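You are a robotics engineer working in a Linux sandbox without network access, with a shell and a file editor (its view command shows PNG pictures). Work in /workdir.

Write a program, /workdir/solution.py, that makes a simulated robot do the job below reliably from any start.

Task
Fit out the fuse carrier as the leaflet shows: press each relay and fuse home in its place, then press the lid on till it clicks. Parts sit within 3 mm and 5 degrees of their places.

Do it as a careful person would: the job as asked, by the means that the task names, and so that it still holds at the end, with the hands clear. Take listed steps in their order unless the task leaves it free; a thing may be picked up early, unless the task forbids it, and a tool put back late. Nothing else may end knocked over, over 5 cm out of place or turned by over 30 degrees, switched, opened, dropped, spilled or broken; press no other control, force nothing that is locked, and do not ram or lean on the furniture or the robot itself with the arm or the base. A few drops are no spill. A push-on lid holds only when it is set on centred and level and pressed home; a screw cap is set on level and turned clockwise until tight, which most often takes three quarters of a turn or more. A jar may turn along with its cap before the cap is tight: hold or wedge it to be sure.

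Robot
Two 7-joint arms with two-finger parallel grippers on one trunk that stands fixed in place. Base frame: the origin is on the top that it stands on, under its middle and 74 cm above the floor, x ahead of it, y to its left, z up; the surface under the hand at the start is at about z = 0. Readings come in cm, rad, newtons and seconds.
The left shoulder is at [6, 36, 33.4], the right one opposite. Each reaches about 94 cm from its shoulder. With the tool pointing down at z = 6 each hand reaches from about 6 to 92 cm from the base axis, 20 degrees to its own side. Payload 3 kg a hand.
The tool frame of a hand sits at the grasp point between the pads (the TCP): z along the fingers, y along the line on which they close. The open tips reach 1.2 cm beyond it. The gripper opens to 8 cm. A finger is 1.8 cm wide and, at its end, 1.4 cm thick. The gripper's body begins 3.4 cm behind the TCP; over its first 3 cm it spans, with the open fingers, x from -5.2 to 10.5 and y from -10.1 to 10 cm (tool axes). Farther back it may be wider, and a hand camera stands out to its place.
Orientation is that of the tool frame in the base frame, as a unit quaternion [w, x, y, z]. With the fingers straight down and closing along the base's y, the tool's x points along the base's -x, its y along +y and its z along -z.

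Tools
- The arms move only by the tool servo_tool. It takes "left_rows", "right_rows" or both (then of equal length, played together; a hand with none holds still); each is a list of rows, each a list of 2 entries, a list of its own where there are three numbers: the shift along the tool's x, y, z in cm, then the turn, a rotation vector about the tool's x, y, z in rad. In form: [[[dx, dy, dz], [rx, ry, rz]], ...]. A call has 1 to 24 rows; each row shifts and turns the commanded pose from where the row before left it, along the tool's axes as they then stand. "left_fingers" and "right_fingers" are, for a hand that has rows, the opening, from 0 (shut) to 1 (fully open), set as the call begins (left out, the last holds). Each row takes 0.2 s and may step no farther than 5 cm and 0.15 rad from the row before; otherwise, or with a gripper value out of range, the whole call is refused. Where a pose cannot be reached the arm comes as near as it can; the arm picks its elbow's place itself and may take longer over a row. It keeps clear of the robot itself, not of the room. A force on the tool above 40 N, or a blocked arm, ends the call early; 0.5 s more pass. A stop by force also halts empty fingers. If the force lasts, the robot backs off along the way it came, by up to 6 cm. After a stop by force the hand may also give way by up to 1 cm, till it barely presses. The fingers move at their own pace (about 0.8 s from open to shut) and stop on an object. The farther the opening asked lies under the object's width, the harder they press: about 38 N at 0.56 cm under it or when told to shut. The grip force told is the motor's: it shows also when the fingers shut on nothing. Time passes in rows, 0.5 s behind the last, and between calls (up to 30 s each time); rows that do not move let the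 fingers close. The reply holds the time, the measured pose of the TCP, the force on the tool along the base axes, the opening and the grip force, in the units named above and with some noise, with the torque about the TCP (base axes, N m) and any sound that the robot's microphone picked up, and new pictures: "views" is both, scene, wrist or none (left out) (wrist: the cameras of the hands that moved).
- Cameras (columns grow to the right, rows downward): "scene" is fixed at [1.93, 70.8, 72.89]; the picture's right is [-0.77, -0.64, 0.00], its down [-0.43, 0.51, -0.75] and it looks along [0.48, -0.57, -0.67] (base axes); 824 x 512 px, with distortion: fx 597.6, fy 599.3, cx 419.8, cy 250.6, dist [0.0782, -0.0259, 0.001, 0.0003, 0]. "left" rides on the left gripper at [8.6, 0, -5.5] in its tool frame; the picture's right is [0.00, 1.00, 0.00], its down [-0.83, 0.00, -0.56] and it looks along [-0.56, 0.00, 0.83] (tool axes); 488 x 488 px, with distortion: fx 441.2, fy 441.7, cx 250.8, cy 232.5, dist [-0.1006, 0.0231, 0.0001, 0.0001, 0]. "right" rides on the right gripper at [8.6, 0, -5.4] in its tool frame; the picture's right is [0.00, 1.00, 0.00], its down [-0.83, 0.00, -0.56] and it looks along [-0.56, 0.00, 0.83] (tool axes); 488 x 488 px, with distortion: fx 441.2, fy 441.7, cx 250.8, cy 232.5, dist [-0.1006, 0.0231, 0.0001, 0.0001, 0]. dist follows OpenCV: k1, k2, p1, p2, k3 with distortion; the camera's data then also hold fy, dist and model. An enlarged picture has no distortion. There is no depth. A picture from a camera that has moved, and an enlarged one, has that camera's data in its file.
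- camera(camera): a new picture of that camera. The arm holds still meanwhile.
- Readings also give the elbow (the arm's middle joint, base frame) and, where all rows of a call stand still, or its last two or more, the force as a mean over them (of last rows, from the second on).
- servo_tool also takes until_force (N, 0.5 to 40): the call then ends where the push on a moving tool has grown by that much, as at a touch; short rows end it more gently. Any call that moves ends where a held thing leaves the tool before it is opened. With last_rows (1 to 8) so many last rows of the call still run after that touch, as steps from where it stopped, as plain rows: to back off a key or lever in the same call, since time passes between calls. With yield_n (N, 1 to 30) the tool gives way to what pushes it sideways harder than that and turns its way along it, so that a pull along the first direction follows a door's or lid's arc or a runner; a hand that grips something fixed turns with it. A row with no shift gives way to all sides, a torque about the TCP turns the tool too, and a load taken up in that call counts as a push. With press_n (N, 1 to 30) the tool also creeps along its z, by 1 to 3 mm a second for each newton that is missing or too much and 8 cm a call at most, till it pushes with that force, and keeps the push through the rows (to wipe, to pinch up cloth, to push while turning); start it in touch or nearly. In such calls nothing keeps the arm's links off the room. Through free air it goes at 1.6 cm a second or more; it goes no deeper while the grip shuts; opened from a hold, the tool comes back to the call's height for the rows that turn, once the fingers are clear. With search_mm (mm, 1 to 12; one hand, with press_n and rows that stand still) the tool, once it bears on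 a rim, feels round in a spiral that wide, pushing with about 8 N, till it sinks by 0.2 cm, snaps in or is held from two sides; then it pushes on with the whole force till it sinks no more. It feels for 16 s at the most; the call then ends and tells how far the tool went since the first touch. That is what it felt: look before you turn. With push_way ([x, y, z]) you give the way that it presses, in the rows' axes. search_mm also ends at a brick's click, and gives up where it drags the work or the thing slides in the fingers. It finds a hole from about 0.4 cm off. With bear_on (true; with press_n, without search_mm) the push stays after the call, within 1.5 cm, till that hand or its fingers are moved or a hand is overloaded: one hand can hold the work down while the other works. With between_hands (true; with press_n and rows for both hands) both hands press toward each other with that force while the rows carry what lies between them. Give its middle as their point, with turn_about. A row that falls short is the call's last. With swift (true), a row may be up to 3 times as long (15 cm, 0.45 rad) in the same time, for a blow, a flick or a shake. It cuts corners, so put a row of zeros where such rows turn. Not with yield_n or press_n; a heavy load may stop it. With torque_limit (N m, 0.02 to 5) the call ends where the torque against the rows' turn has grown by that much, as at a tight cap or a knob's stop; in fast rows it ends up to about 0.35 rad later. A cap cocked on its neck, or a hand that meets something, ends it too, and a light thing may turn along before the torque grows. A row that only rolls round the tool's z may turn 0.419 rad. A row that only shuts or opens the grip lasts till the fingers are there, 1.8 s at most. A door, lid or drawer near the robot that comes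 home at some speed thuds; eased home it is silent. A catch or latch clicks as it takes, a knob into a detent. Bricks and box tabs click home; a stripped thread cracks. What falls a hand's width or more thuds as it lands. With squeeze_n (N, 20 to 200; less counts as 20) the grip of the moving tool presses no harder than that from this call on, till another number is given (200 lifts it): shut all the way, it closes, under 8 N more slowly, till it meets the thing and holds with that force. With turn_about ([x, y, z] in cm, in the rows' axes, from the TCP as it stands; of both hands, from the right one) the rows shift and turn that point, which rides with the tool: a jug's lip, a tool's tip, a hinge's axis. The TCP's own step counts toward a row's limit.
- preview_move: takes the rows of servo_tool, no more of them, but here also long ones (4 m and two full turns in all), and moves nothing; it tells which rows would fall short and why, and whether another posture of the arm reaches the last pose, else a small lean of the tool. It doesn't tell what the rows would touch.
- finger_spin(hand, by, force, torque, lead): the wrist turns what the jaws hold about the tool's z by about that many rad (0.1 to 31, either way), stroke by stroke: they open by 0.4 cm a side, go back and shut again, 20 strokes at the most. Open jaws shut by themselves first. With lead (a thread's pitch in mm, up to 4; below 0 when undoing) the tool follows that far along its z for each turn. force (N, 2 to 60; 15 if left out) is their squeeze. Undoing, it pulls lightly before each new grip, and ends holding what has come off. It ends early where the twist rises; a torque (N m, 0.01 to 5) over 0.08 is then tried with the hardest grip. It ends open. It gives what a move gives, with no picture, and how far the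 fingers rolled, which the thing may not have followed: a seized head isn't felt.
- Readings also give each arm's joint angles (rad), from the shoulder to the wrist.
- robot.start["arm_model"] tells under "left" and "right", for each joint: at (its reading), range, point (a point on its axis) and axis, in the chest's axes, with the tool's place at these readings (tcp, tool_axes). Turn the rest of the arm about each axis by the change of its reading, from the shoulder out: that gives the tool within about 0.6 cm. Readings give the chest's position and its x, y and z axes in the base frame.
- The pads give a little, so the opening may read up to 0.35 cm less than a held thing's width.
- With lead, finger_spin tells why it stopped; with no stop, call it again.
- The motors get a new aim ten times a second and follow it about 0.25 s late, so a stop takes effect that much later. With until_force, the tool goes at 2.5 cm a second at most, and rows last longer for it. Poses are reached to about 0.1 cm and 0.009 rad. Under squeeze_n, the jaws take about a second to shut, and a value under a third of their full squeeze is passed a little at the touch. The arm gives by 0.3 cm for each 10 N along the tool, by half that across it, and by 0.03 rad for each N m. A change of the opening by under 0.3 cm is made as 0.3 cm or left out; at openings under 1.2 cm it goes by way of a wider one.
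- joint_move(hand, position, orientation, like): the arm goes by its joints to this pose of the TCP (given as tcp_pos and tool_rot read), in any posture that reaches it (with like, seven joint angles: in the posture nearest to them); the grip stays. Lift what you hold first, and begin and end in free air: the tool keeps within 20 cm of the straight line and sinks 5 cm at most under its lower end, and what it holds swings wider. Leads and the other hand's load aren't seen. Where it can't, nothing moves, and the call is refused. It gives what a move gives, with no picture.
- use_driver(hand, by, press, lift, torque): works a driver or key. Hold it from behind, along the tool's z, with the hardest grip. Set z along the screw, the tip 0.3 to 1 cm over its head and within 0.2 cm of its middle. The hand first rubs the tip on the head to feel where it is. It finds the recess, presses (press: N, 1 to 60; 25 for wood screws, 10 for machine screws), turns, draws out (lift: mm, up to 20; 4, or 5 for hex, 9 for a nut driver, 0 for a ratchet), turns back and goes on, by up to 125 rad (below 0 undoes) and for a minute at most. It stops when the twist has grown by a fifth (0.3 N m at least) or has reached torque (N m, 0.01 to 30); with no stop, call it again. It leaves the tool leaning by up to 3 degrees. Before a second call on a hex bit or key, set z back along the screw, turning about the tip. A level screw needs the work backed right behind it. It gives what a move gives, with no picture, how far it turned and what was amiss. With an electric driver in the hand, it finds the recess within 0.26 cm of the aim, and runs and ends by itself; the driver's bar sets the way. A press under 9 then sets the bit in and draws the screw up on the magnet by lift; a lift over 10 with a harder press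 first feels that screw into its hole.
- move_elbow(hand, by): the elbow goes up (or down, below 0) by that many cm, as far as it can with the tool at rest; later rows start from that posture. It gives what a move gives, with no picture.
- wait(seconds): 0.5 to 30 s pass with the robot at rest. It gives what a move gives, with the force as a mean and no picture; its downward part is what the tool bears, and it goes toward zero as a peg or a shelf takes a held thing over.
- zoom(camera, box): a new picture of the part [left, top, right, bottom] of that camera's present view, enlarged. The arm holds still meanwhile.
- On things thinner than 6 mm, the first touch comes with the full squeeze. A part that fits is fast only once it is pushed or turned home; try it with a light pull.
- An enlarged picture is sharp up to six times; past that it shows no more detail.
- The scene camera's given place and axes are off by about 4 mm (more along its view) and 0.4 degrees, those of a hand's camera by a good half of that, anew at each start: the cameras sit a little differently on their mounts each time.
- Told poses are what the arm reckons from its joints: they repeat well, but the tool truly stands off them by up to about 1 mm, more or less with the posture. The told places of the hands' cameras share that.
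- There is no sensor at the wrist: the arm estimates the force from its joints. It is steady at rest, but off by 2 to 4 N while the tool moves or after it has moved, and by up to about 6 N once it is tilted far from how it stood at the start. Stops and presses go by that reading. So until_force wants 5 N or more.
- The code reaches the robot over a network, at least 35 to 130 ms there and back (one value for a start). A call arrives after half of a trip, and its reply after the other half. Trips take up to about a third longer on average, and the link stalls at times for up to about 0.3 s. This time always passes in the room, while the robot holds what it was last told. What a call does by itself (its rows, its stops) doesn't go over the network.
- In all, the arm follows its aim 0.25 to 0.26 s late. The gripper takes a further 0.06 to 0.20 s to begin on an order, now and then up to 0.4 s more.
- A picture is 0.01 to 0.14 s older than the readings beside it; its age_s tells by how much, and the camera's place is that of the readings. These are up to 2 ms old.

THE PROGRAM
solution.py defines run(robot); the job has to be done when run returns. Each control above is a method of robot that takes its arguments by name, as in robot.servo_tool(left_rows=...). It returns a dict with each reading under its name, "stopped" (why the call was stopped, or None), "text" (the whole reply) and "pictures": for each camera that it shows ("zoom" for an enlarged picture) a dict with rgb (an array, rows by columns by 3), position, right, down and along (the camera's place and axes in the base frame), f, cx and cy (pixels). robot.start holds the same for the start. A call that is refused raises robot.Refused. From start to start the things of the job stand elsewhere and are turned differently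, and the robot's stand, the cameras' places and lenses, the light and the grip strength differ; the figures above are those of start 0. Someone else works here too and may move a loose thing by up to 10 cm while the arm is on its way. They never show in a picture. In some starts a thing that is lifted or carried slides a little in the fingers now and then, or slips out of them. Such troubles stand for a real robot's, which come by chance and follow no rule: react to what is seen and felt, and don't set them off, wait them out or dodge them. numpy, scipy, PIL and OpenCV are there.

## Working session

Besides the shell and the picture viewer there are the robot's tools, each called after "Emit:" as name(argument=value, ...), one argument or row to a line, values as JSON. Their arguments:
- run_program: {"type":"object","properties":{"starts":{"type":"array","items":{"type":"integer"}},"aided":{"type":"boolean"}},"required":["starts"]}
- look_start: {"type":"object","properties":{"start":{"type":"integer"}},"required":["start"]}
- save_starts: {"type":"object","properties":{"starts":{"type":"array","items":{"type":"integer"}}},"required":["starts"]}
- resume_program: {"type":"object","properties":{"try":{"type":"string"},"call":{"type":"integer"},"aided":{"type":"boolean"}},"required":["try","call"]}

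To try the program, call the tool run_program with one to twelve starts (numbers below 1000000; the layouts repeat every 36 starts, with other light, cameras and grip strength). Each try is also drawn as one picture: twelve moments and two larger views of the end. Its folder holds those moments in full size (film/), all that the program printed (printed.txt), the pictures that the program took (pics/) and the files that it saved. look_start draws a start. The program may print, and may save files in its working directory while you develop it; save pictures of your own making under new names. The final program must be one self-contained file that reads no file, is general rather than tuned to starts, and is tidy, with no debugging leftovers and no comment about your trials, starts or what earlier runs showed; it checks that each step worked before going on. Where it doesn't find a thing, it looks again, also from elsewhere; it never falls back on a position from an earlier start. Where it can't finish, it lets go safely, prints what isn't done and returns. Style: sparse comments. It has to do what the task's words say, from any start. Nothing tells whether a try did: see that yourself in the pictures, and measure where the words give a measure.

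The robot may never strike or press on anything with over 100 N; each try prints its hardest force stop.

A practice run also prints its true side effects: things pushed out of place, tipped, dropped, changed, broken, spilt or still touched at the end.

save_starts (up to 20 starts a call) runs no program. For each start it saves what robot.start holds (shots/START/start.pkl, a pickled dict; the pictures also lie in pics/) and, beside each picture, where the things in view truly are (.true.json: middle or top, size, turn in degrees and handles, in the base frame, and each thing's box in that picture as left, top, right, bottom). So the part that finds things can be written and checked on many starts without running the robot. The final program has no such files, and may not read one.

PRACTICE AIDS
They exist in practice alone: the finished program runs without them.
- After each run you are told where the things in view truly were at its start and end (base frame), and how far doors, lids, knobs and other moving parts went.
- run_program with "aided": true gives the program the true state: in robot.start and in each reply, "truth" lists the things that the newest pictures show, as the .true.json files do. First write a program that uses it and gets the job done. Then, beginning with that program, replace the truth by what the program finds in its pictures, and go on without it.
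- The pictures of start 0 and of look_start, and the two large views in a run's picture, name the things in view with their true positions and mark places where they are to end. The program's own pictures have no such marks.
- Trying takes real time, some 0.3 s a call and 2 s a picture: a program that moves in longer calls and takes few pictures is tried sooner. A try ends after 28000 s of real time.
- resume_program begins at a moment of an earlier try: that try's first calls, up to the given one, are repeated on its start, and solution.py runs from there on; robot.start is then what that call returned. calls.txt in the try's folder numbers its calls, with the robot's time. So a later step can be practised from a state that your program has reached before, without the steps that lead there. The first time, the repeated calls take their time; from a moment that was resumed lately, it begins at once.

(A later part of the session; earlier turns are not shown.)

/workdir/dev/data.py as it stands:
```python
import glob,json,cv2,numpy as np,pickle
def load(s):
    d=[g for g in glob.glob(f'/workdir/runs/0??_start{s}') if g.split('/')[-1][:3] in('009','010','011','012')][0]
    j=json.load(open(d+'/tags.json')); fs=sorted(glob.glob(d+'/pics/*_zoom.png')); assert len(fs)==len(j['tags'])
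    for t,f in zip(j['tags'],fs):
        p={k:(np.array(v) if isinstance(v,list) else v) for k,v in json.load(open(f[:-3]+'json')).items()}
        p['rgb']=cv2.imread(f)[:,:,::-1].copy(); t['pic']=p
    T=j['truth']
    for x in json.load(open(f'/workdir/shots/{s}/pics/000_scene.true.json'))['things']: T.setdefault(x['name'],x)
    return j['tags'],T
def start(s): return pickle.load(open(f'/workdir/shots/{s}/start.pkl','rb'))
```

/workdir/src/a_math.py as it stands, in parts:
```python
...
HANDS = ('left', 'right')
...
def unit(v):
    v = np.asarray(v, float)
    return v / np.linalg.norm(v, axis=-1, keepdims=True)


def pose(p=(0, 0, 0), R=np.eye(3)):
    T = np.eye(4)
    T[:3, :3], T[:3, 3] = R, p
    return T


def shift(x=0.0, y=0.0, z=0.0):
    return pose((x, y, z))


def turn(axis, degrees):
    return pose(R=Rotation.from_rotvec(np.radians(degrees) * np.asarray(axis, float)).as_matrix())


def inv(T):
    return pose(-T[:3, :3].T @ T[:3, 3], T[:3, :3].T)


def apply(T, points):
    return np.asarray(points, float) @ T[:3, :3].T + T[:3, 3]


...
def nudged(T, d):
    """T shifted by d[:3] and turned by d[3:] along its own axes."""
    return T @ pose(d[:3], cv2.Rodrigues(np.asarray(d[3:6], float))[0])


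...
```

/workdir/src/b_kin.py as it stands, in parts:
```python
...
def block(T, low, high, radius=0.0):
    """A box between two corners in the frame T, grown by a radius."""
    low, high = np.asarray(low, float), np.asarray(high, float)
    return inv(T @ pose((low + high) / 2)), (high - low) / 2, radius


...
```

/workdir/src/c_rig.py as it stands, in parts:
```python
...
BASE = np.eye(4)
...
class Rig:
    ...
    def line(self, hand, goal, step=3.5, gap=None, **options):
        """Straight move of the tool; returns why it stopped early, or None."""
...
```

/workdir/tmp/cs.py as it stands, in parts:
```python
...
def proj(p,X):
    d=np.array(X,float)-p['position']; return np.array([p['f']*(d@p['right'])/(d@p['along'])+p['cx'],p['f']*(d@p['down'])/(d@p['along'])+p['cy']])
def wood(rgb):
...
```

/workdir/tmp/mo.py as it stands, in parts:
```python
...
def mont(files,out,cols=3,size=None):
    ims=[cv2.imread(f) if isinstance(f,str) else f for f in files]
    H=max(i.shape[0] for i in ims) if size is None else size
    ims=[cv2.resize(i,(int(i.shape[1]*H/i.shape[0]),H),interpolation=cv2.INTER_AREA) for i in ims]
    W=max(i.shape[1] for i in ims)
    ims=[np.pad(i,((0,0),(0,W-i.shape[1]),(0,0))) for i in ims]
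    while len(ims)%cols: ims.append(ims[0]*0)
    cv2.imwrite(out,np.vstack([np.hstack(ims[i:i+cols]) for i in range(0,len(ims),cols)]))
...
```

```bash
cd /workdir && cat > src/d_vision.py <<'E'

# ---------------------------------------------------------------- pictures

WOOD = np.array([1.21, 1.0, 0.75])
# hue, its tolerance, and the saturation from which a pixel counts
HUES = {'red': (1, 8, 0.33), 'orange': (18.5, 6, 0.44), 'yellow': (47.5, 5.5, 0.5), 'green': (133, 28, 0.27),
        'blue': (222, 11, 0.37), 'brass': (41, 10, 0.47), 'wood': (32.5, 6, 0.25)}


def ramp(x, zero, one):
    return np.clip((x - zero) / (one - zero), 0, 1)


def white_balance(rgb):
    """Channel gains that give the bench its usual colour."""
    pixels = rgb.reshape(-1, 3)[::5].astype(float) + 1
    r, g, b = pixels.T
    bench = pixels[(r > 1.06 * g) & (g > 1.1 * b) & (r > 50) & (r < 245)]
    return WOOD / np.median(bench / bench[:, 1:2], 0) if len(bench) > 3000 else None


class View:
    """A picture without distortion and the pose of its camera (x right, y down, z along)."""

    def __init__(self, picture, mount=BASE, gains=1.0):
        self.told = pose(picture['position'], Rotation.from_matrix(
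            np.c_[picture['right'], picture['down'], picture['along']]).as_matrix())
        self.pose = self.told @ mount
        self.f, self.centre = picture['f'], np.array([picture['cx'], picture['cy']])
        self.rgb = cv2.GaussianBlur((picture['rgb'] * gains).astype(np.float32), (0, 0), 0.8)
        self.size = np.array(self.rgb.shape[1::-1])
        self.maps = {}

    @property
    def eye(self):
        return self.pose[:3, 3]

    def project(self, points):
        local = apply(inv(self.pose), points)
        return self.f * local[..., :2] / np.maximum(local[..., 2:], 0.1) + self.centre

    def inside(self, pixels, border=1):
        return ((pixels > border) & (pixels < self.size - 1 - border)).all(-1)

    def at_height(self, pixels, z):
        flat_rays = (np.asarray(pixels, float) - self.centre) / self.f
        rays = flat_rays @ self.pose[:3, :2].T + self.pose[:3, 2]
        return self.eye + rays * ((z - self.eye[2]) / np.minimum(rays[..., 2], -0.05))[..., None]

    def scale(self, point):
        """Pixels per cm at that point."""
        return self.f / np.linalg.norm(point - self.eye)

    @staticmethod
    def sample(image, pixels):
        grid = np.asarray(pixels, np.float32)
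        found = cv2.remap(image, grid.reshape(-1, grid.shape[-2], 2), None, cv2.INTER_LINEAR,
                          borderMode=cv2.BORDER_REPLICATE)
        return found.reshape(grid.shape[:-1] + image.shape[2:])

    def likeness(self, material):
        """For each pixel, from 0 to 1, how well it fits the material."""
        if material not in self.maps:
            hue, saturation, value = cv2.split(cv2.cvtColor(self.rgb + 2, cv2.COLOR_RGB2HSV))
            if material in HUES:
                middle, width, least = HUES[material]
                fit = (ramp(np.abs((hue - middle + 180) % 360 - 180), 1.5 * width, 0.6 * width)
                       * ramp(saturation, least - 0.07, least + 0.07) * ramp(value, 15, 30))
            elif material == 'black':
                fit = ramp(value, 90, 55) * ramp(saturation, 0.45, 0.3)
            elif material == 'grey':
                fit = ramp(saturation, 0.27, 0.17) * ramp(value, 50, 90) * ramp(value, 235, 190)
            elif material == 'paper':
                fit = ramp(saturation, 0.28, 0.2) * ramp(value, 80, 110) * ramp(self.rgb[..., 0] - self.rgb[..., 2], 0, 5)
            else:
                fit = ramp(saturation, 0.33, 0.22) * ramp(value, 70, 105)
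            self.maps[material] = fit.astype(np.float32)
        return self.maps[material]


def hidden(points, eye, solids):
    """Which points the solids screen from the eye."""
    screened = np.zeros(points.shape[:-1], bool)
    for T, half, radius in solids:
        start = apply(T, points)
        step = 1 / (apply(T, eye) - start + 1e-9)
        a, b = (-half - radius - start) * step, (half + radius - start) * step
        screened |= np.maximum(np.minimum(a, b).max(-1), 0) < np.minimum(np.maximum(a, b).min(-1), 1)
    return screened


# ---------------------------------------------------------------- fitting shapes to pictures

def spaced(a, b, pitch):
    n = max(1, int(np.linalg.norm(np.subtract(b, a)) / pitch))
    return np.linspace(a, b, 2 * n + 1)[1::2]


class Shape:
    """Rounded boxes and flat plates, kept as samples of their edges and faces."""

    def __init__(self, boxes, plates=(), pitch=0.2):
        self.solids, edges, faces = [], [], []
        for material, low, high, radius in boxes:
            middle, half = np.add(low, high) / 2, np.subtract(high, low) / 2
            for i, j, k in ((0, 1, 2), (1, 2, 0), (2, 0, 1)):
                along, u, v = BASE[i, :3], BASE[j, :3], BASE[k, :3]
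                for n, m in itertools.product((u, -u), (v, -v)):
                    centre, reach = middle + (n + m) * (half - radius), along * (half[i] - radius)
                    edges += [(p, along, n, m, n + m, radius, material) for p in spaced(centre - reach, centre + reach, pitch)]
                spots = [a + b for a in spaced(-u * half, u * half, 2 * pitch) for b in spaced(-v * half, v * half, 2 * pitch)]
                faces += [(middle + n * half + p, n * 4 * half[j] * half[k] / len(spots), material)
                          for n in (along, -along) for p in spots]
            self.solids.append(block(BASE, middle - half + 0.3 * radius + 0.02, middle + half - 0.3 * radius - 0.02))
        for material, corners, radius in plates:
            corners = np.array(corners, float)
            middle, area = corners.mean(0), np.cross(corners, np.roll(corners, -1, 0)).sum(0) / 2
            for a, b in zip(corners, np.roll(corners, -1, 0)):
                out = unit(np.cross(b - a, area))
                edges += [(p - radius * out, unit(b - a), area, -area, out, radius, material) for p in spaced(a, b, pitch)]
            faces += [((middle + p) / 2, n / len(corners), material) for n in (area, -area) for p in corners]
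        self.edges = [np.array(column) for column in zip(*edges)]
        self.faces = [np.array(column) for column in zip(*faces)]

    def score(self, view, poses, screens=()):
        """For each pose, the visible area in cm2 that has the right colour less the rest, and all visible area."""
        points, areas, materials = self.faces
        R, t = poses[:, :3, :3], poses[:, None, :3, 3]
        eyes = (view.eye - t) @ R
        world = points @ R.swapaxes(1, 2) + t
        pixels = view.project(world)
        sight = eyes - points
        weight = np.maximum((sight * areas).sum(-1), 0) / np.linalg.norm(sight, axis=-1) ** 3
        weight *= np.median((eyes ** 2).sum(-1)) * view.inside(pixels)
        weight *= ~hidden(np.broadcast_to(points, sight.shape), eyes, self.solids) & ~hidden(world, view.eye, screens)
        fit = np.zeros(weight.shape)
        for material in set(materials):
            fit[:, materials == material] = view.sample(view.likeness(material), pixels[:, materials == material])
        return (weight * (2 * fit - 1)).sum(1), weight.sum(1)

    def outline(self, view, T, screens):
        """The visible edge samples: points, outward directions, materials, and which are creases."""
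        points, along, n, m, out, radius, materials = self.edges
        eye = apply(inv(T), view.eye)
        sight = eye - points
        facing = ((n * sight).sum(1) > 0).astype(int) + ((m * sight).sum(1) > 0)
        side = unit(np.cross(along, sight))
        side *= np.sign((side * out).sum(1) + 1e-9)[:, None]
        points = points + radius[:, None] * np.where(facing[:, None] == 2, unit(out), side)
        keep = (facing > 0) & ~hidden(points, eye, self.solids)
        keep &= ~hidden(apply(T, points + 0.05 * side), view.eye, screens) & view.inside(view.project(apply(T, points)), 4)
        return points[keep], along[keep], side[keep], materials[keep], facing[keep] == 2

    def matches(self, view, T, reach, screens):
        """For visible edge samples: points, picture normals, where the edge is found, and how clearly."""
        points, along, side, materials, crease = self.outline(view, T, screens)
        if not len(points):
            return points, np.zeros((0, 2)), np.zeros((0, 2)), np.zeros(0)
        pixels = view.project(apply(T, points))
        tangent = unit(view.project(apply(T, points + 0.01 * along)) - pixels)
        normal = tangent[:, ::-1] * [1, -1]
        normal *= np.sign(((view.project(apply(T, points + 0.01 * side)) - pixels) * normal).sum(1))[:, None]
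        scale = view.scale(T[:3, 3])
        step = max(scale * min(reach / 8, 0.025), 0.7)
        n = int(reach * scale / step) + 7
        offsets = np.arange(-n, n + 1) * step
        grid = (pixels[:, None, None] + offsets[:, None] * normal[:, None, None]
                + np.linspace(-0.06, 0.06, 5)[:, None, None] * scale * tangent[:, None, None])
        colour = np.sqrt(view.sample(view.rgb, grid).mean(1) + 10)
        slope = np.linalg.norm(colour[:, 7:-5] - colour[:, 5:-7], axis=-1)
        fit = np.zeros(colour.shape[:2])
        for material in set(materials):
            fit[materials == material] = view.sample(view.likeness(material), grid[materials == material]).mean(1)
        fit = (fit[:, :-2] + fit[:, 1:-1] + fit[:, 2:]) / 3
        inner, outer = fit[:, 1:-9], fit[:, 9:-1]
        typical = np.where(crease[:, None], 0.6 * inner * outer, (0.1 + 0.9 * inner) * (1 - 0.65 * outer))
        response = np.tanh(slope / 1.2) * typical * np.exp(-0.5 * (offsets[6:-6] / (reach * scale)) ** 2)
        response[:, 1:-1] *= (slope[:, 1:-1] >= slope[:, :-2]) & (slope[:, 1:-1] >= slope[:, 2:])
        best = response[:, 1:-1].argmax(1) + 1
        a, b, c = (slope[np.arange(len(best)), best + i] for i in (-1, 0, 1))
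        found = offsets[6 + best] + step * np.clip(0.5 * (a - c) / np.minimum(a - 2 * b + c, -1e-6), -1, 1)
        return points, normal, pixels + found[:, None] * normal, response[np.arange(len(best)), best]

    def fit(self, views, T, prior, reaches=(0.5, 0.35, 0.25, 0.15, 0.1, 0.07), screens=()):
        """Moves the pose T onto the edges in the views; prior(T) gives further residuals in sigmas."""
        support = 0.0
        for reach in reaches:
            found = [self.matches(view, T, reach, screens) for view in views]
            clarity = np.concatenate([f[3] for f in found])

            def misses(pose_):
                return np.concatenate([((view.project(apply(pose_, points)) - target) * normal).sum(1) / view.scale(T[:3, 3])
                                       for view, (points, normal, target, _) in zip(views, found)])

            for _ in range(3):
                miss, belief = misses(T), prior(T)
                weight = np.sqrt(clarity / (1 + (3 * miss / reach) ** 2) ** 2) / (0.6 * reach)
                trials = [nudged(T, d) for d in np.eye(6) * 1e-4]
                J = np.array([np.r_[weight * (misses(trial) - miss), prior(trial) - belief] for trial in trials]).T / 1e-4
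                T = nudged(T, -np.linalg.solve(J.T @ J + np.diag([1, 1, 1, 9, 9, 9]), J.T @ np.r_[weight * miss, belief]))
            support = (clarity * np.exp(-0.5 * (misses(T) / 0.04) ** 2)).sum() / max(len(clarity), 20)
        return T, support


def near(reference, cm, degrees):
    """A prior that holds a pose near the reference, with sigmas along and about the reference's axes."""
    sigmas = np.r_[np.broadcast_to(cm, 3), np.radians(np.broadcast_to(degrees, 3))]
    back = inv(reference)

    def prior(T):
        D = back @ T
        return np.r_[D[:3, 3], cv2.Rodrigues(D[:3, :3])[0].ravel()] / sigmas
    return prior

E
cat > src/e_parts.py <<'E'

# ---------------------------------------------------------------- the parts

def blade(material, root, across, width, length, tip, taper):
    outline = [(-width, 0), (-width, taper - length), (-tip, -length), (tip, -length), (width, taper - length), (width, 0)]
    return material, [np.array([*root, z]) + across * s / 2 for s, z in outline], 0.04


class Part:
    """A relay or fuse. Its frame lies under its body, z up, and is the socket's frame once it is seated."""

    def __init__(self, kind, colour, label, seat):
        self.kind, self.colour, self.name = kind, colour, f'{colour} {label} {kind}'
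        self.seat = shift(*seat)
        self.pose = None
        if kind == 'relay':
            self.half, self.height, self.pins = np.array([1.4, 1.4]), 2.6, 1.1
            boxes = [(colour, (-1.37, -1.37, 0.3), (1.37, 1.37, 2.6), 0.12), ('black', (-1.4, -1.4, 0), (1.4, 1.4, 0.3), 0.05)]
            blades = [blade('brass', root, across, 0.63, 1.1, 0.35, 0.25)
                      for root, across in (((0.83, 0), Y), ((-0.83, 0), X), ((0, 0.83), X), ((0, -0.83), X))]
            self.turns = [turn(Z, a) for a in (0, 90, 180, 270)]
            self.rests = [turn(Y, 90) @ T for T in self.turns] + [BASE, turn(Y, 180)]
        else:
            self.half, self.height, self.pins = np.array([0.45, 1.46]), 2.16, 1.27
            boxes = [(colour, (-0.37, -1.38, 0), (0.37, 1.38, 1.9), 0.08), (colour, (-0.445, -1.46, 1.86), (0.445, 1.46, 2.16), 0.06)]
            blades = [blade('silver', (0, y), Y, 0.8, 1.27, 0.45, 0.3) for y in (-0.83, 0.83)]
            self.turns = [BASE, turn(Z, 180)]
            self.rests = [turn(Y, 90), turn(X, 90), BASE, turn(Y, 180)]
        self.shape = Shape(boxes, blades)
        self.middle = np.array([0, 0, (boxes[0][1][2] + self.height) / 2])
        self.corners = np.array([(x * self.half[0], y * self.half[1], z) for x in (-1, 1) for y in (-1, 1) for z in (0, self.height)]
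                                + [point for _, outline, _ in blades for point in outline[2:4]])

    def solids(self, T):
        return [block(T, (*-self.half, 0), (*self.half, self.height)),
                block(T, self.corners[8:].min(0) - 0.1, self.corners[8:].max(0) * [1, 1, 0] + 0.1)]

    def blobs(self, view):
        """Pixel centres of patches with this part's colour and about its size, the largest first."""
        mask = (view.likeness(self.colour) > 0.5).astype(np.uint8)
        scale = view.scale(view.at_height(view.size / 2, 1.5))
        size = max(3, int(scale * (0.9 if self.colour in ('grey', 'yellow') else 0.35)))
        mask = cv2.morphologyEx(mask, cv2.MORPH_CLOSE, np.ones((max(2, int(scale * 0.12)),) * 2))
        mask = cv2.morphologyEx(mask, cv2.MORPH_OPEN, cv2.getStructuringElement(cv2.MORPH_ELLIPSE, (size, size)))
        _, _, stats, centres = cv2.connectedComponentsWithStats(mask)
        areas = [stat[4] / view.scale(view.at_height(centre, 1.5)) ** 2 for stat, centre in zip(stats[1:], centres[1:])]
        return [centres[1 + i] for i in np.argsort(areas)[::-1] if 1.2 < areas[i] < 24]

    def resting(self, T):
        """A prior for a part that lies about as T does, on the bench or on something low."""
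        tilt = near(T, 3.0, 14)
        return lambda pose_: np.r_[tilt(pose_), apply(pose_, self.corners)[:, 2].min() / 0.35]

    def locate(self, view, pixel, screens):
        """The pose of the loose part around that pixel, and how well it explains the picture."""
        poses = []
        for rest, yaw in itertools.product(self.rests, range(0, 360, 15)):
            T = turn(Z, yaw) @ rest @ pose(-self.middle)
            spot = view.at_height(pixel, -apply(T, self.corners)[:, 2].min())
            poses.append(pose(spot) @ T)
        poses = np.array(poses)
        scores = self.shape.score(view, poses, screens)[0]
        fits = []
        for _ in range(4):
            T = poses[scores.argmax()]
            scores[poses[:, :3, 2] @ T[:3, 2] > 0.8] = -np.inf
            fits.append(self.settle([view], T, self.resting(T), screens))
        return max(fits, key=lambda fit: fit[1])

    def settle(self, views, T, prior, screens, reaches=(0.6, 0.45, 0.3, 0.2, 0.13, 0.08)):
        """Refines the pose T, trying each way round that the part could be, and rates it from 0 to 1."""
        T, _ = self.shape.fit(views, T, prior, reaches[:3], screens)
        poses = np.array([T @ way for way in self.turns])
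        way = self.turns[sum(self.shape.score(view, poses, screens)[0] for view in views).argmax()]
        T, support = self.shape.fit(views, T @ way, lambda pose_: prior(pose_ @ inv(way)), reaches[2:], screens)
        score, area = sum(np.array(self.shape.score(view, T[None], screens))[:, 0] for view in views)
        return T, 0.6 * score / max(area, 3.0 * len(views)) + 0.8 * support


def make_parts():
    relays = [('yellow', 'FUEL', 0.0), ('green', 'FAN', 4.6), ('grey', 'HORN', -4.6)]
    fuses = [('blue', '60 A', 0.0), ('red', '50 A', 4.6), ('orange', '40 A', -4.6)]
    return ([Part('relay', colour, label, (2.4, y)) for colour, label, y in relays]
            + [Part('fuse', colour, label, (-2.8, y)) for colour, label, y in fuses])

E
cat > dev/vis.py <<'E'
import sys,time; sys.path[:0]=['/workdir/dev','/workdir/tmp']
from data import *; from mo import mont
import glob as _g
for _f in sorted(_g.glob('/workdir/src/[a-f]_*.py')): exec(compile(open(_f).read(),_f,'exec'))
np.set_printoptions(precision=2,suppress=True,linewidth=170)
def draw(view,shape,T,screens=(),im=None,col=(255,0,255),txt=None):
    if im is None: im=np.clip(view.rgb,0,255).astype(np.uint8)[:,:,::-1].copy()
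    p,a,_,_,cr=shape.outline(view,T,screens)
    for u,v,c in zip(view.project(apply(T,p-.06*a)),view.project(apply(T,p+.06*a)),cr):
        cv2.line(im,tuple((u*16).astype(int)),tuple((v*16).astype(int)),(255,255,0) if c else col,1,cv2.LINE_AA,4)
    if txt: cv2.putText(im,txt,(5,30),0,1,(0,0,255),2)
    return im
def gains_of(tags,h):
    return np.mean([white_balance(t['pic']['rgb']) for t in tags if t['tag']=='full' and t['cam']==h],0)
PARTS={p.colour:p for p in make_parts()}
E
cat > tmp/v1.py <<'E'
exec(open('dev/vis.py').read())
ims=[];res={}
for s in map(int,sys.argv[1:]):
    tags,Tr=load(s); G={h:gains_of(tags,h) for h in HANDS}
    for t in tags:
        if t['tag']=='full': continue
        p=PARTS[t['tag'].split()[0]]; v=View(t['pic'],gains=G[t['cam']]); tr=Tr[t['tag']]
        t0=time.time(); b=sorted(p.blobs(v),key=lambda c:np.linalg.norm(c-244))
        if not b: print(s,t['tag'],'none'); ims.append(t['pic']['rgb'][:,:,::-1].copy()); continue
        T,q=p.locate(v,b[0],())
        c=apply(T,[0,0,(p.height-p.pins)/2]); tilt=np.degrees(np.arccos(T[2,2]))
        print(s,t['tag'],c-tr['centre'],round(tilt),tr['tilt'],round(q,2),round(time.time()-t0,2))
        ims.append(cv2.resize(draw(v,p.shape,T,txt=f'{s} {q:.2f}')[:,:],(488,488)))
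mont(ims,'tmp/a.png',8,244)
E
python tmp/v1.py 0 10 23
```

```text
0 yellow fuel relay [-0.04  0.12  0.07] 79 79 0.77 0.15
0 blue maxi fuse [ 0.08 -0.01  0.06] 104 101 0.9 0.09
0 orange maxi fuse [0.02 0.1  0.09] 85 87 1.07 0.1
0 grey horn relay [0.12 0.07 0.12] 89 90 0.82 0.15
0 blue maxi fuse [ 0.12 -0.02 -0.25] 93 101 1.02 0.1
0 orange maxi fuse [-0.19  0.15  0.18] 91 87 0.9 0.1
0 green fan relay [0.17 0.14 0.01] 90 90 0.83 0.14
0 grey horn relay [ 0.22  0.05 -0.08] 85 90 0.85 0.14
0 yellow fuel relay [-0.09 -0.12  0.07] 79 79 0.87 0.15
0 blue maxi fuse [-0.01 -0.47  0.88] 14 101 0.89 0.09
0 orange maxi fuse [-0.11 -0.22  0.03] 89 87 1.05 0.09
0 yellow fuel relay [-0.1  -0.22 -0.06] 79 79 0.76 0.14
0 red maxi fuse [ 0.02 -0.01  0.24] 78 87 1.07 0.09
0 red maxi fuse [ 0.2  -0.19 -0.01] 94 87 0.87 0.09
10 green fan relay [-0.25 -0.33  0.19] 89 90 0.7 0.12
10 yellow fuel relay [-0.41 -0.24  0.13] 89 90 0.64 0.14
10 grey horn relay [-1.66 -0.44 -0.45] 87 90 0.43 0.14
10 green fan relay [-0.37 -0.36  0.23] 89 90 0.78 0.12
10 grey horn relay [-0.34 -0.27 -0.11] 89 90 0.83 0.14
10 green fan relay [-0.36 -0.31  0.12] 91 90 0.62 0.12
10 yellow fuel relay [-0.23 -0.06  0.32] 89 90 0.8 0.14
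10 grey horn relay [-2.99  4.95 -0.48] 90 90 -0.04 0.11
10 red maxi fuse [-0.   -0.03  0.01] 86 87 0.9 0.09
10 blue maxi fuse [-0.13 -0.15 -0.04] 88 87 1.01 0.09
10 orange maxi fuse [-0.07 -0.05  0.04] 86 87 1.01 0.09
10 red maxi fuse [ 0.01 -0.13  0.04] 86 87 1.08 0.1
23 orange maxi fuse [-0.06  0.18  0.19] 96 93 0.93 0.09
23 green fan relay [-0.07  0.24  0.  ] 91 90 0.66 0.12
23 yellow fuel relay [-0.39 -0.26  0.29] 78 90 0.44 0.14
23 grey horn relay [0.03 0.31 0.26] 90 90 0.85 0.14
23 grey horn relay [0.04 0.25 0.18] 90 90 0.65 0.14
23 red maxi fuse [0.04 0.37 0.54] 7 124 0.61 0.09
23 orange maxi fuse [0.12 0.17 0.07] 81 93 1.02 0.09
23 red maxi fuse [ 0.35  0.34 -0.58] 95 124 0.77 0.09
23 blue maxi fuse [0.09 0.23 0.03] 83 87 1.02 0.09
23 orange maxi fuse [ 0.15  0.26 -0.02] 90 93 1.04 0.09
```

View /workdir/tmp/a.png

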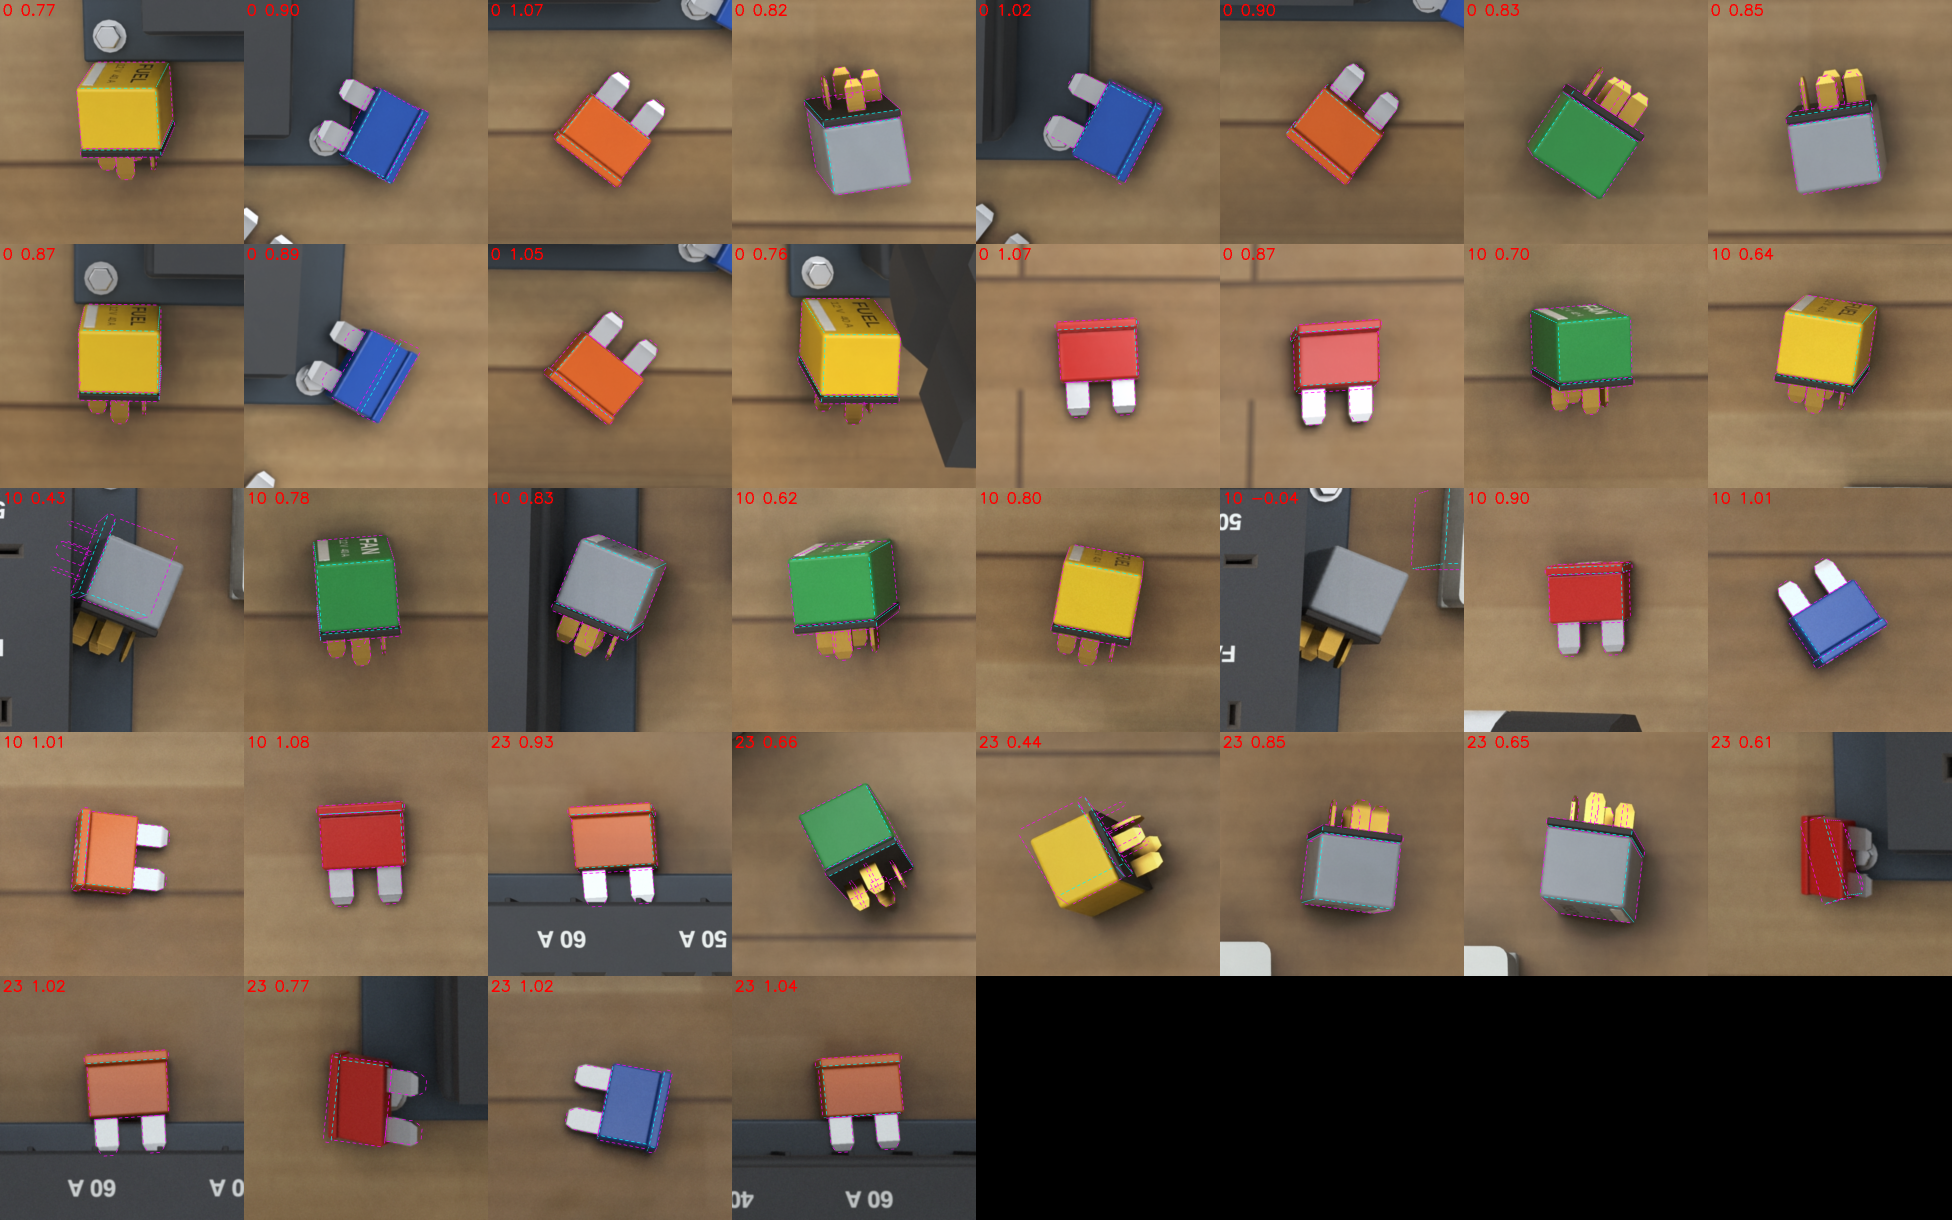

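```bash
cd /workdir && cat > tmp/dims.py <<'E'
exec(open('dev/vis.py').read())
def relay(c,d):
    a,r,zb,top,rb,px,pw,pl,pt,tp,px2=d
    return Shape([(c,(-a,-a,zb),(a,a,top),r),('black',(-1.4,-1.4,0),(1.4,1.4,zb),rb)],[blade('brass',root,ac,pw,pl,pt,tp) for root,ac in(((px2,0),Y),((-px,0),X),((0,px),X),((0,-px),X))],pitch=.15)
def fuse(c,d):
    t,w,r,zh,th,top,rh,py,pw,pl,pt,tp=d
    return Shape([(c,(-t,-w,0),(t,w,zh+.05),r),(c,(-th,-1.46,zh),(th,1.46,top),rh)],[blade('silver',(0,y),Y,pw,pl,pt,tp) for y in(-py,py)],pitch=.15)
def opt(mk,d,items,names):
    d=np.array(d,float); Ts=[it[2] for it in items]
    for it in range(6):
        A=[];B=[]
        for k,(c,v,_) in enumerate(items):
            sh=mk(c,d); Ts[k],sup=sh.fit([v],Ts[k],near(Ts[k],3,20),(.12,.08,.06)); T=Ts[k]
            pts,nrm,tgt,cl=sh.matches(v,T,.06,()); sc=v.scale(T[:3,3])
            f=lambda P,T:((v.project(apply(T,P))-tgt)*nrm).sum(1)/sc
            m=f(pts,T); w=np.sqrt(cl/(1+(m/.025)**2)**2)
            Jp=np.array([(f(pts,nudged(T,e))-m)/1e-4 for e in np.eye(6)*1e-4]).T*w[:,None]; Jd=[]
            for e in np.eye(len(d))*1e-4:
                P=mk(c,d+e).outline(v,T,())[0]; idx=np.linalg.norm(pts[:,None]-P,axis=2).argmin(1); P=P[idx]
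                Jd.append(np.where(np.linalg.norm(P-pts,axis=1)<5e-4,(f(P,T)-m)/1e-4,0))
            Jd=np.array(Jd).T*w[:,None]; N=np.eye(len(m))-Jp@np.linalg.pinv(Jp)
            A.append(N@Jd);B.append(N@(m*w))
        A=np.vstack(A);B=np.concatenate(B); d-=np.linalg.solve(A.T@A+.5*np.eye(len(d)),A.T@B)
    print(dict(zip(names.split(),d.round(3).tolist())),B.std(),np.sqrt(np.diag(np.linalg.inv(A.T@A+.5*np.eye(len(d)))))*.03)
    return [draw(v,mk(c,d),T) for (c,v,_),T in zip(items,Ts)]
R=[];F=[]
def add(c,v,px=None):
    p=PARTS[c]; b=sorted(p.blobs(v),key=lambda c:np.linalg.norm(c-244))
    if not b: return
    T,q=p.locate(v,b[0],())
    if q>(.75 if p.kind=='relay' else .95): (R if p.kind=='relay' else F).append((c,v,T))
tags,_=load(0); G={h:gains_of(tags,h) for h in HANDS}
L=pickle.load(open('runs/005_start0/log.pkl','rb'))
for i,c in((1,'grey'),(3,'green'),(5,'orange'),(7,'yellow')): add(c,View(L[i]['pic'],gains=G[L[i]['cam']]))
L=pickle.load(open('runs/017_start0/log.pkl','rb'))
for i in(0,1): add('red',View(L[i]['pic'],gains=G[L[i]['cam']]))
L=pickle.load(open('runs/015_start0/log.pkl','rb'))
add('grey',View(L[0]['pic'],gains=G['left']))
print(len(R),len(F))
for s in(1,2,3,4,5,6):
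    tags,_=load(s); G={h:gains_of(tags,h) for h in HANDS}
    for t in tags:
        if t['tag']!='full': add(t['tag'].split()[0],View(t['pic'],gains=G[t['cam']]))
a=opt(relay,[1.37,.12,.3,2.6,.05,.83,.63,1.1,.35,.25,.83],R[:24],'a r zb top rb px pw pl pt tp px2')
b=opt(fuse,[.37,1.38,.08,1.86,.445,2.16,.06,.83,.8,1.27,.45,.3],F[:24],'t w r zh th top rh py pw pl pt tp')
mont(a[:4]+b[:4],'tmp/a.png',4,488)
E
python tmp/dims.py
```

```text
1 3
{'a': 1.396, 'r': 0.125, 'zb': 0.263, 'top': 2.599, 'rb': 0.056, 'px': 0.845, 'pw': 0.654, 'pl': 1.118, 'pt': 0.358, 'tp': 0.24, 'px2': 0.834} 0.005061588950119229 [0.   0.01 0.   0.01 0.01 0.   0.   0.   0.03 0.03 0.  ]
{'t': 0.391, 'w': 1.422, 'r': 0.159, 'zh': 1.828, 'th': 0.455, 'top': 2.169, 'rh': 0.09, 'py': 0.832, 'pw': 0.827, 'pl': 1.23, 'pt': 0.552, 'tp': 0.261} 0.005348204034101013 [0.01 0.   0.01 0.01 0.01 0.01 0.01 0.   0.   0.01 0.03 0.03]
```

View /workdir/tmp/a.png

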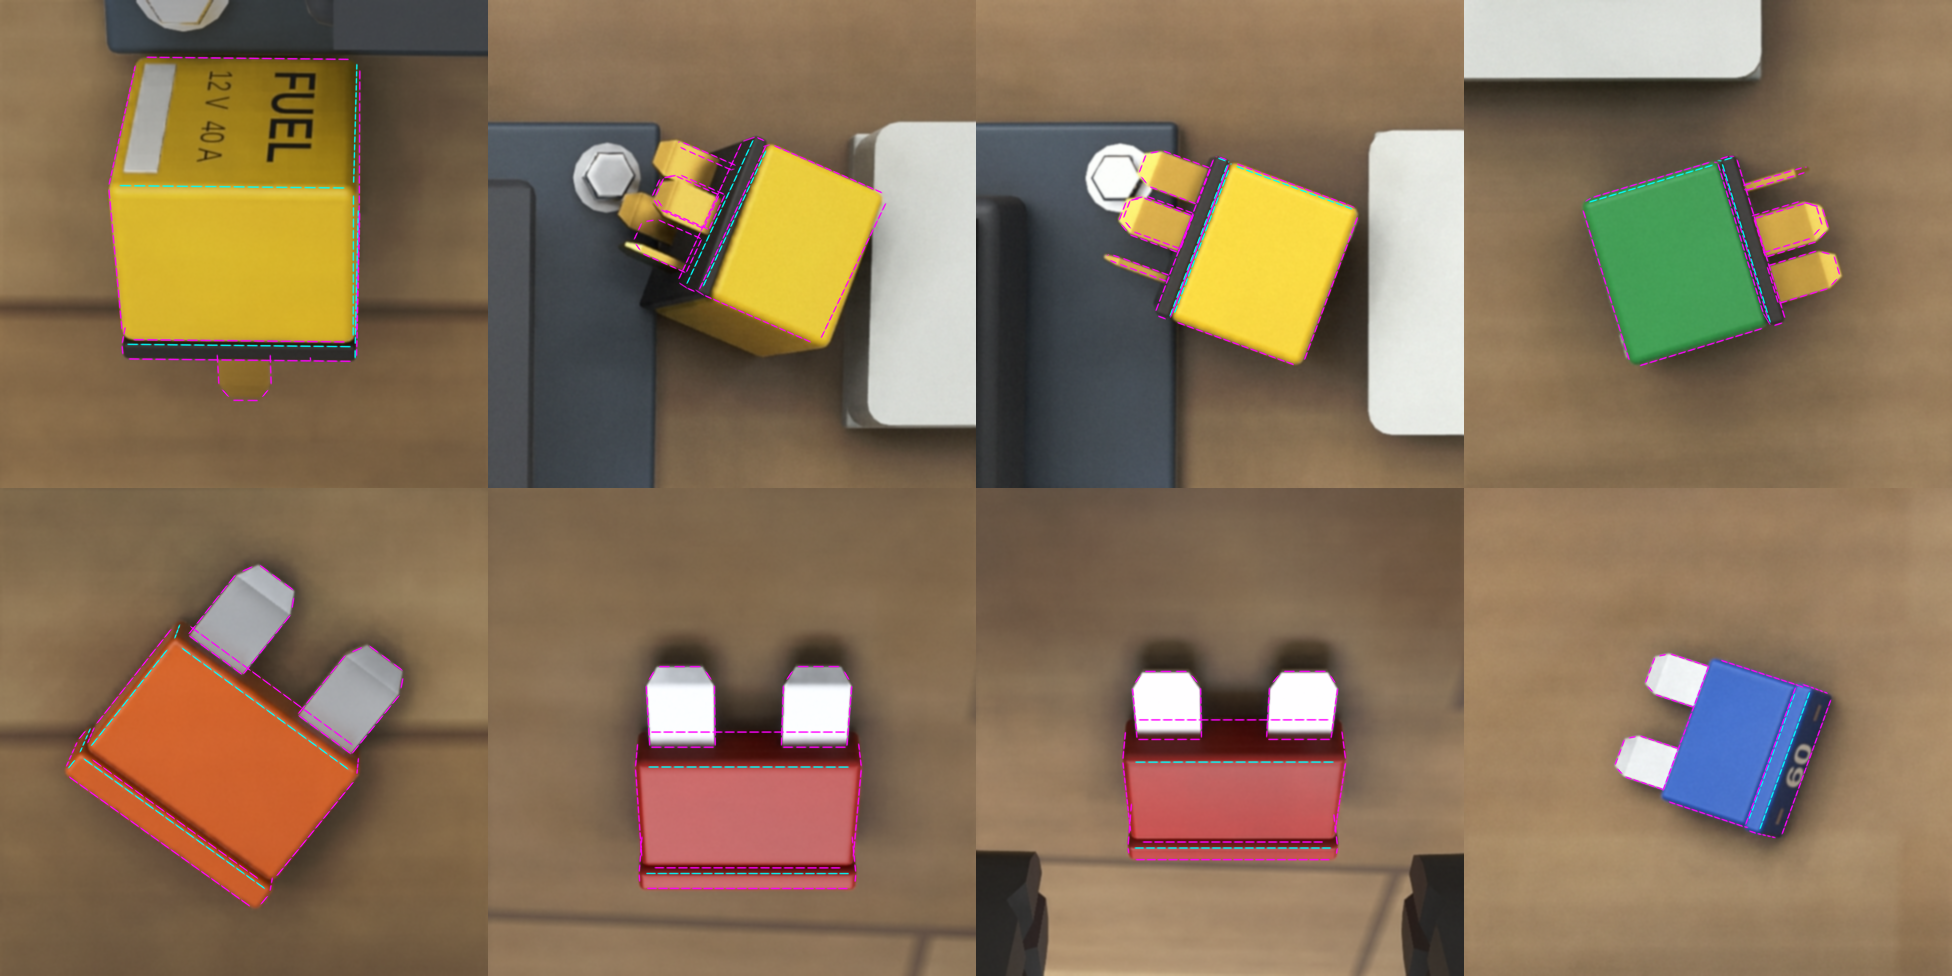

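```bash
cd /workdir && python - <<'E'
s=open('src/e_parts.py').read()
s=s.replace("""            self.half, self.height, self.pins = np.array([1.4, 1.4]), 2.6, 1.1
            boxes = [(colour, (-1.37, -1.37, 0.3), (1.37, 1.37, 2.6), 0.12), ('black', (-1.4, -1.4, 0), (1.4, 1.4, 0.3), 0.05)]
            blades = [blade('brass', root, across, 0.63, 1.1, 0.35, 0.25)
                      for root, across in (((0.83, 0), Y), ((-0.83, 0), X), ((0, 0.83), X), ((0, -0.83), X))]""",
"""            self.half, self.height, self.pins = np.array([1.4, 1.4]), 2.6, 1.1
            boxes = [(colour, (-1.39, -1.39, 0.26), (1.39, 1.39, 2.6), 0.12),
                     ('black', (-1.4, -1.4, 0), (1.4, 1.4, 0.26), 0.05)]
            blades = [blade('brass', root, across, 0.64, 1.11, 0.36, 0.24)
                      for root, across in (((0.84, 0), Y), ((-0.84, 0), X), ((0, 0.84), X), ((0, -0.84), X))]""")
s=s.replace("""2.16, 1.27
            boxes = [(colour, (-0.37, -1.38, 0), (0.37, 1.38, 1.9), 0.08), (colour, (-0.445, -1.46, 1.86), (0.445, 1.46, 2.16), 0.06)]
            blades = [blade('silver', (0, y), Y, 0.8, 1.27, 0.45, 0.3) for y in (-0.83, 0.83)]""",
"""2.16, 1.24
            boxes = [(colour, (-0.385, -1.415, 0), (0.385, 1.415, 1.88), 0.14),
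                     (colour, (-0.45, -1.46, 1.83), (0.45, 1.46, 2.165), 0.08)]
            blades = [blade('silver', (0, y), Y, 0.82, 1.24, 0.54, 0.26) for y in (-0.83, 0.83)]""")
i=s.index("    def blobs(self, view):"); j=s.index("def make_parts")
s=s[:i]+'''    def blobs(self, view):
        """Pixel centres of patches with this part's colour and about its size, the largest first."""
        mask = view.likeness(self.colour) > 0.5
        if self.colour == 'grey':
            mask &= np.abs(view.rgb.max(2) / view.brightness() - 1.13) < 0.33
        scale = view.scale(view.at_height(view.size / 2, 1.5))
        size = max(3, int(scale * (0.9 if self.colour in ('grey', 'yellow') else 0.35)))
        mask = cv2.morphologyEx(mask.astype(np.uint8), cv2.MORPH_CLOSE, np.ones((1 + 2 * int(scale * 0.1),) * 2))
        mask = cv2.morphologyEx(mask, cv2.MORPH_OPEN, cv2.getStructuringElement(cv2.MORPH_ELLIPSE, (size | 1,) * 2))
        _, _, stats, centres = cv2.connectedComponentsWithStats(mask)
        areas = [stat[4] / view.scale(view.at_height(centre, 1.5)) ** 2 for stat, centre in zip(stats[1:], centres[1:])]
        return [centres[1 + i] for i in np.argsort(areas)[::-1] if 1.2 < areas[i] < 24]

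    def locate(self, view, pixel, screens, floor=0.0):
        """The pose of the loose part around that pixel, and how well it explains the picture."""
        rng = np.random.default_rng(0)

        def laid(R, pixels):
            poses = np.tile(BASE, (len(R), 1, 1))
            poses[:, :3, :3] = R
            poses[:, :3, 3] = view.at_height(pixels, floor - (R[:, 2] @ (self.corners - self.middle).T).min(1)) - R @ self.middle
            return poses, self.shape.score(view, poses, screens)[0]

        R = np.array([(turn(Z, yaw) @ rest)[:3, :3] for rest in self.rests for yaw in range(0, 360, 15)])
        poses, scores = laid(R, np.tile(pixel, (len(R), 1)))
        seeds = distinct(poses, scores, 6, 35)
        found = []
        for T in seeds:
            found.append((T, self.shape.score(view, T[None], screens)[0][0]))
            for sigma in (1.0, 0.7, 0.4):
                jitter = rng.normal(0, sigma, (50, 5)) * (np.arange(50) > 0)[:, None]
                poses, scores = laid(Rotation.from_rotvec(jitter[:, :3] * [0.27, 0.27, 0.12]).as_matrix() @ T[:3, :3],
                                     view.project(apply(T, self.middle)) + jitter[:, 3:] * 0.25 * view.scale(T[:3, 3]))
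                T = poses[scores.argmax()]
            found.append((T, scores.max()))
        poses, scores = map(np.array, zip(*found))
        fits = [self.settle([view], T, self.resting(T, floor), screens)
                for T in seeds[:2] + distinct(poses, scores, 4, 12)]
        return max(fits, key=lambda fit: fit[1])

    def resting(self, T, floor):
        """A prior for a part that lies about as T does, on the bench or on something low."""
        about_there = near(T, 3.0, 14)
        return lambda P: np.r_[about_there(P), (apply(P, self.corners)[:, 2].min() - floor) / 0.3]

    def settle(self, views, T, prior, screens, reaches=(0.5, 0.35, 0.25, 0.18, 0.12, 0.08)):
        """Refines the pose T, trying each way round that the part could be, and rates it from 0 to about 1."""
        T, _ = self.shape.fit(views, T, prior, reaches[:2], screens)
        poses = np.array([T @ way for way in self.turns])
        way = self.turns[sum(self.shape.score(view, poses, screens)[0] for view in views).argmax()]
        T, support = self.shape.fit(views, T @ way, lambda P: prior(P @ inv(way)), reaches[2:], screens)
        score, area = np.mean([self.shape.score(view, T[None], screens) for view in views], 0)[:, 0]
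        return T, score / (area + 4 * self.half[0] + 3) + 0.8 * support


def distinct(poses, scores, count, degrees):
    """The best few poses whose z axes differ by more than that angle."""
    chosen, scores = [], scores.copy()
    while len(chosen) < count and np.isfinite(scores).any():
        chosen.append(poses[scores.argmax()])
        scores[poses[:, :3, 2] @ chosen[-1][:3, 2] > np.cos(np.radians(degrees))] = -np.inf
    return chosen


'''+s[j:]
open('src/e_parts.py','w').write(s)
s=open('src/d_vision.py').read()
s=s.replace("'yellow': (47.5, 5.5, 0.5)","'yellow': (46.5, 7, 0.52)")
s=s.replace("""            faces += [((middle + p) / 2, n / len(corners), material) for n in (area, -area) for p in corners]
""","""            faces += [((middle + p) / 2, n / len(corners), material) for n in (area, -area) for p in corners]
            half = np.maximum(np.ptp(corners, axis=0) / 2 - 0.12, 0)
            self.solids.append(block(BASE, middle - half - 0.002, middle + half + 0.002))
""")
s=s.replace("faces += [((middle + p) / 2, n / len(corners), material)","faces += [((middle + p) / 2 + 0.01 * unit(n), n / len(corners), material)")
s=s.replace('''    def likeness(self, material):''','''    def brightness(self):
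        """How bright the bench is in this picture."""
        bench = self.rgb[..., 0][self.likeness('wood') > 0.7]
        return np.percentile(bench, 60) if len(bench) > 5000 else 140.0

    def likeness(self, material):''')
s=s.replace("fit = ramp(saturation, 0.27, 0.17) * ramp(value, 50, 90) * ramp(value, 235, 190)","value *= 140 / self.brightness()\n                fit = ramp(saturation, 0.27, 0.17) * ramp(value, 55, 100) * ramp(value, 240, 195)")
open('src/d_vision.py','w').write(s)
E
cat > tmp/v1.py <<'E'
exec(open('dev/vis.py').read())
from multiprocessing import Pool
def one(s):
    out=[]
    tags,Tr=load(s); G={h:gains_of(tags,h) for h in HANDS}
    for t in tags:
        if t['tag']=='full': continue
        p=PARTS[t['tag'].split()[0]]; v=View(t['pic'],gains=G[t['cam']]); tr=Tr[t['tag']]
        t0=time.time(); b=sorted(p.blobs(v),key=lambda c:np.linalg.norm(c-244))
        if not b: out.append((s,p.colour,None,0,9,9,cv2.resize(t['pic']['rgb'][:,:,::-1],(200,200)),0)); continue
        T,q=p.locate(v,b[0],())
        c=apply(T,[0,0,(p.height-p.pins)/2]); tilt=np.degrees(np.arccos(T[2,2]))
        out.append((s,p.colour,T,q,np.linalg.norm(c-tr['centre']),tilt-tr['tilt'],cv2.resize(draw(v,p.shape,T,txt=f'{s} {q:.2f} {tilt:.0f}/{tr["tilt"]}')[80:-80,80:-80] if 0 else draw(v,p.shape,T,txt=f'{s} {q:.2f} {tilt:.0f}/{tr["tilt"]}'),(244,244),interpolation=cv2.INTER_AREA),time.time()-t0))
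    return out
cv2.setNumThreads(1)
R=sum(Pool(2).map(one,range(36)),[])
pickle.dump([r[:6] for r in R],open('tmp/fits.pkl','wb'))
print(len(R),np.mean([r[7] for r in R]),np.percentile([r[3] for r in R],[2,5,10,50,90]),np.percentile([abs(r[5]) for r in R],[50,75,90,95]))
bad=[r for r in R if r[4]>.8 or abs(r[5])>11 or r[3]<.6]
print(len(bad)); mont([r[6] for r in bad][:48],'tmp/a.png',8,244)
E
time OMP_NUM_THREADS=1 python tmp/v1.py
```

```text
432 0.3140680177344216 [0.   0.52 0.63 0.93 1.12] [ 1.74  4.16 12.19 18.6 ]
69
real	1m17.698s
user	2m14.279s
sys	0m0.322s
```

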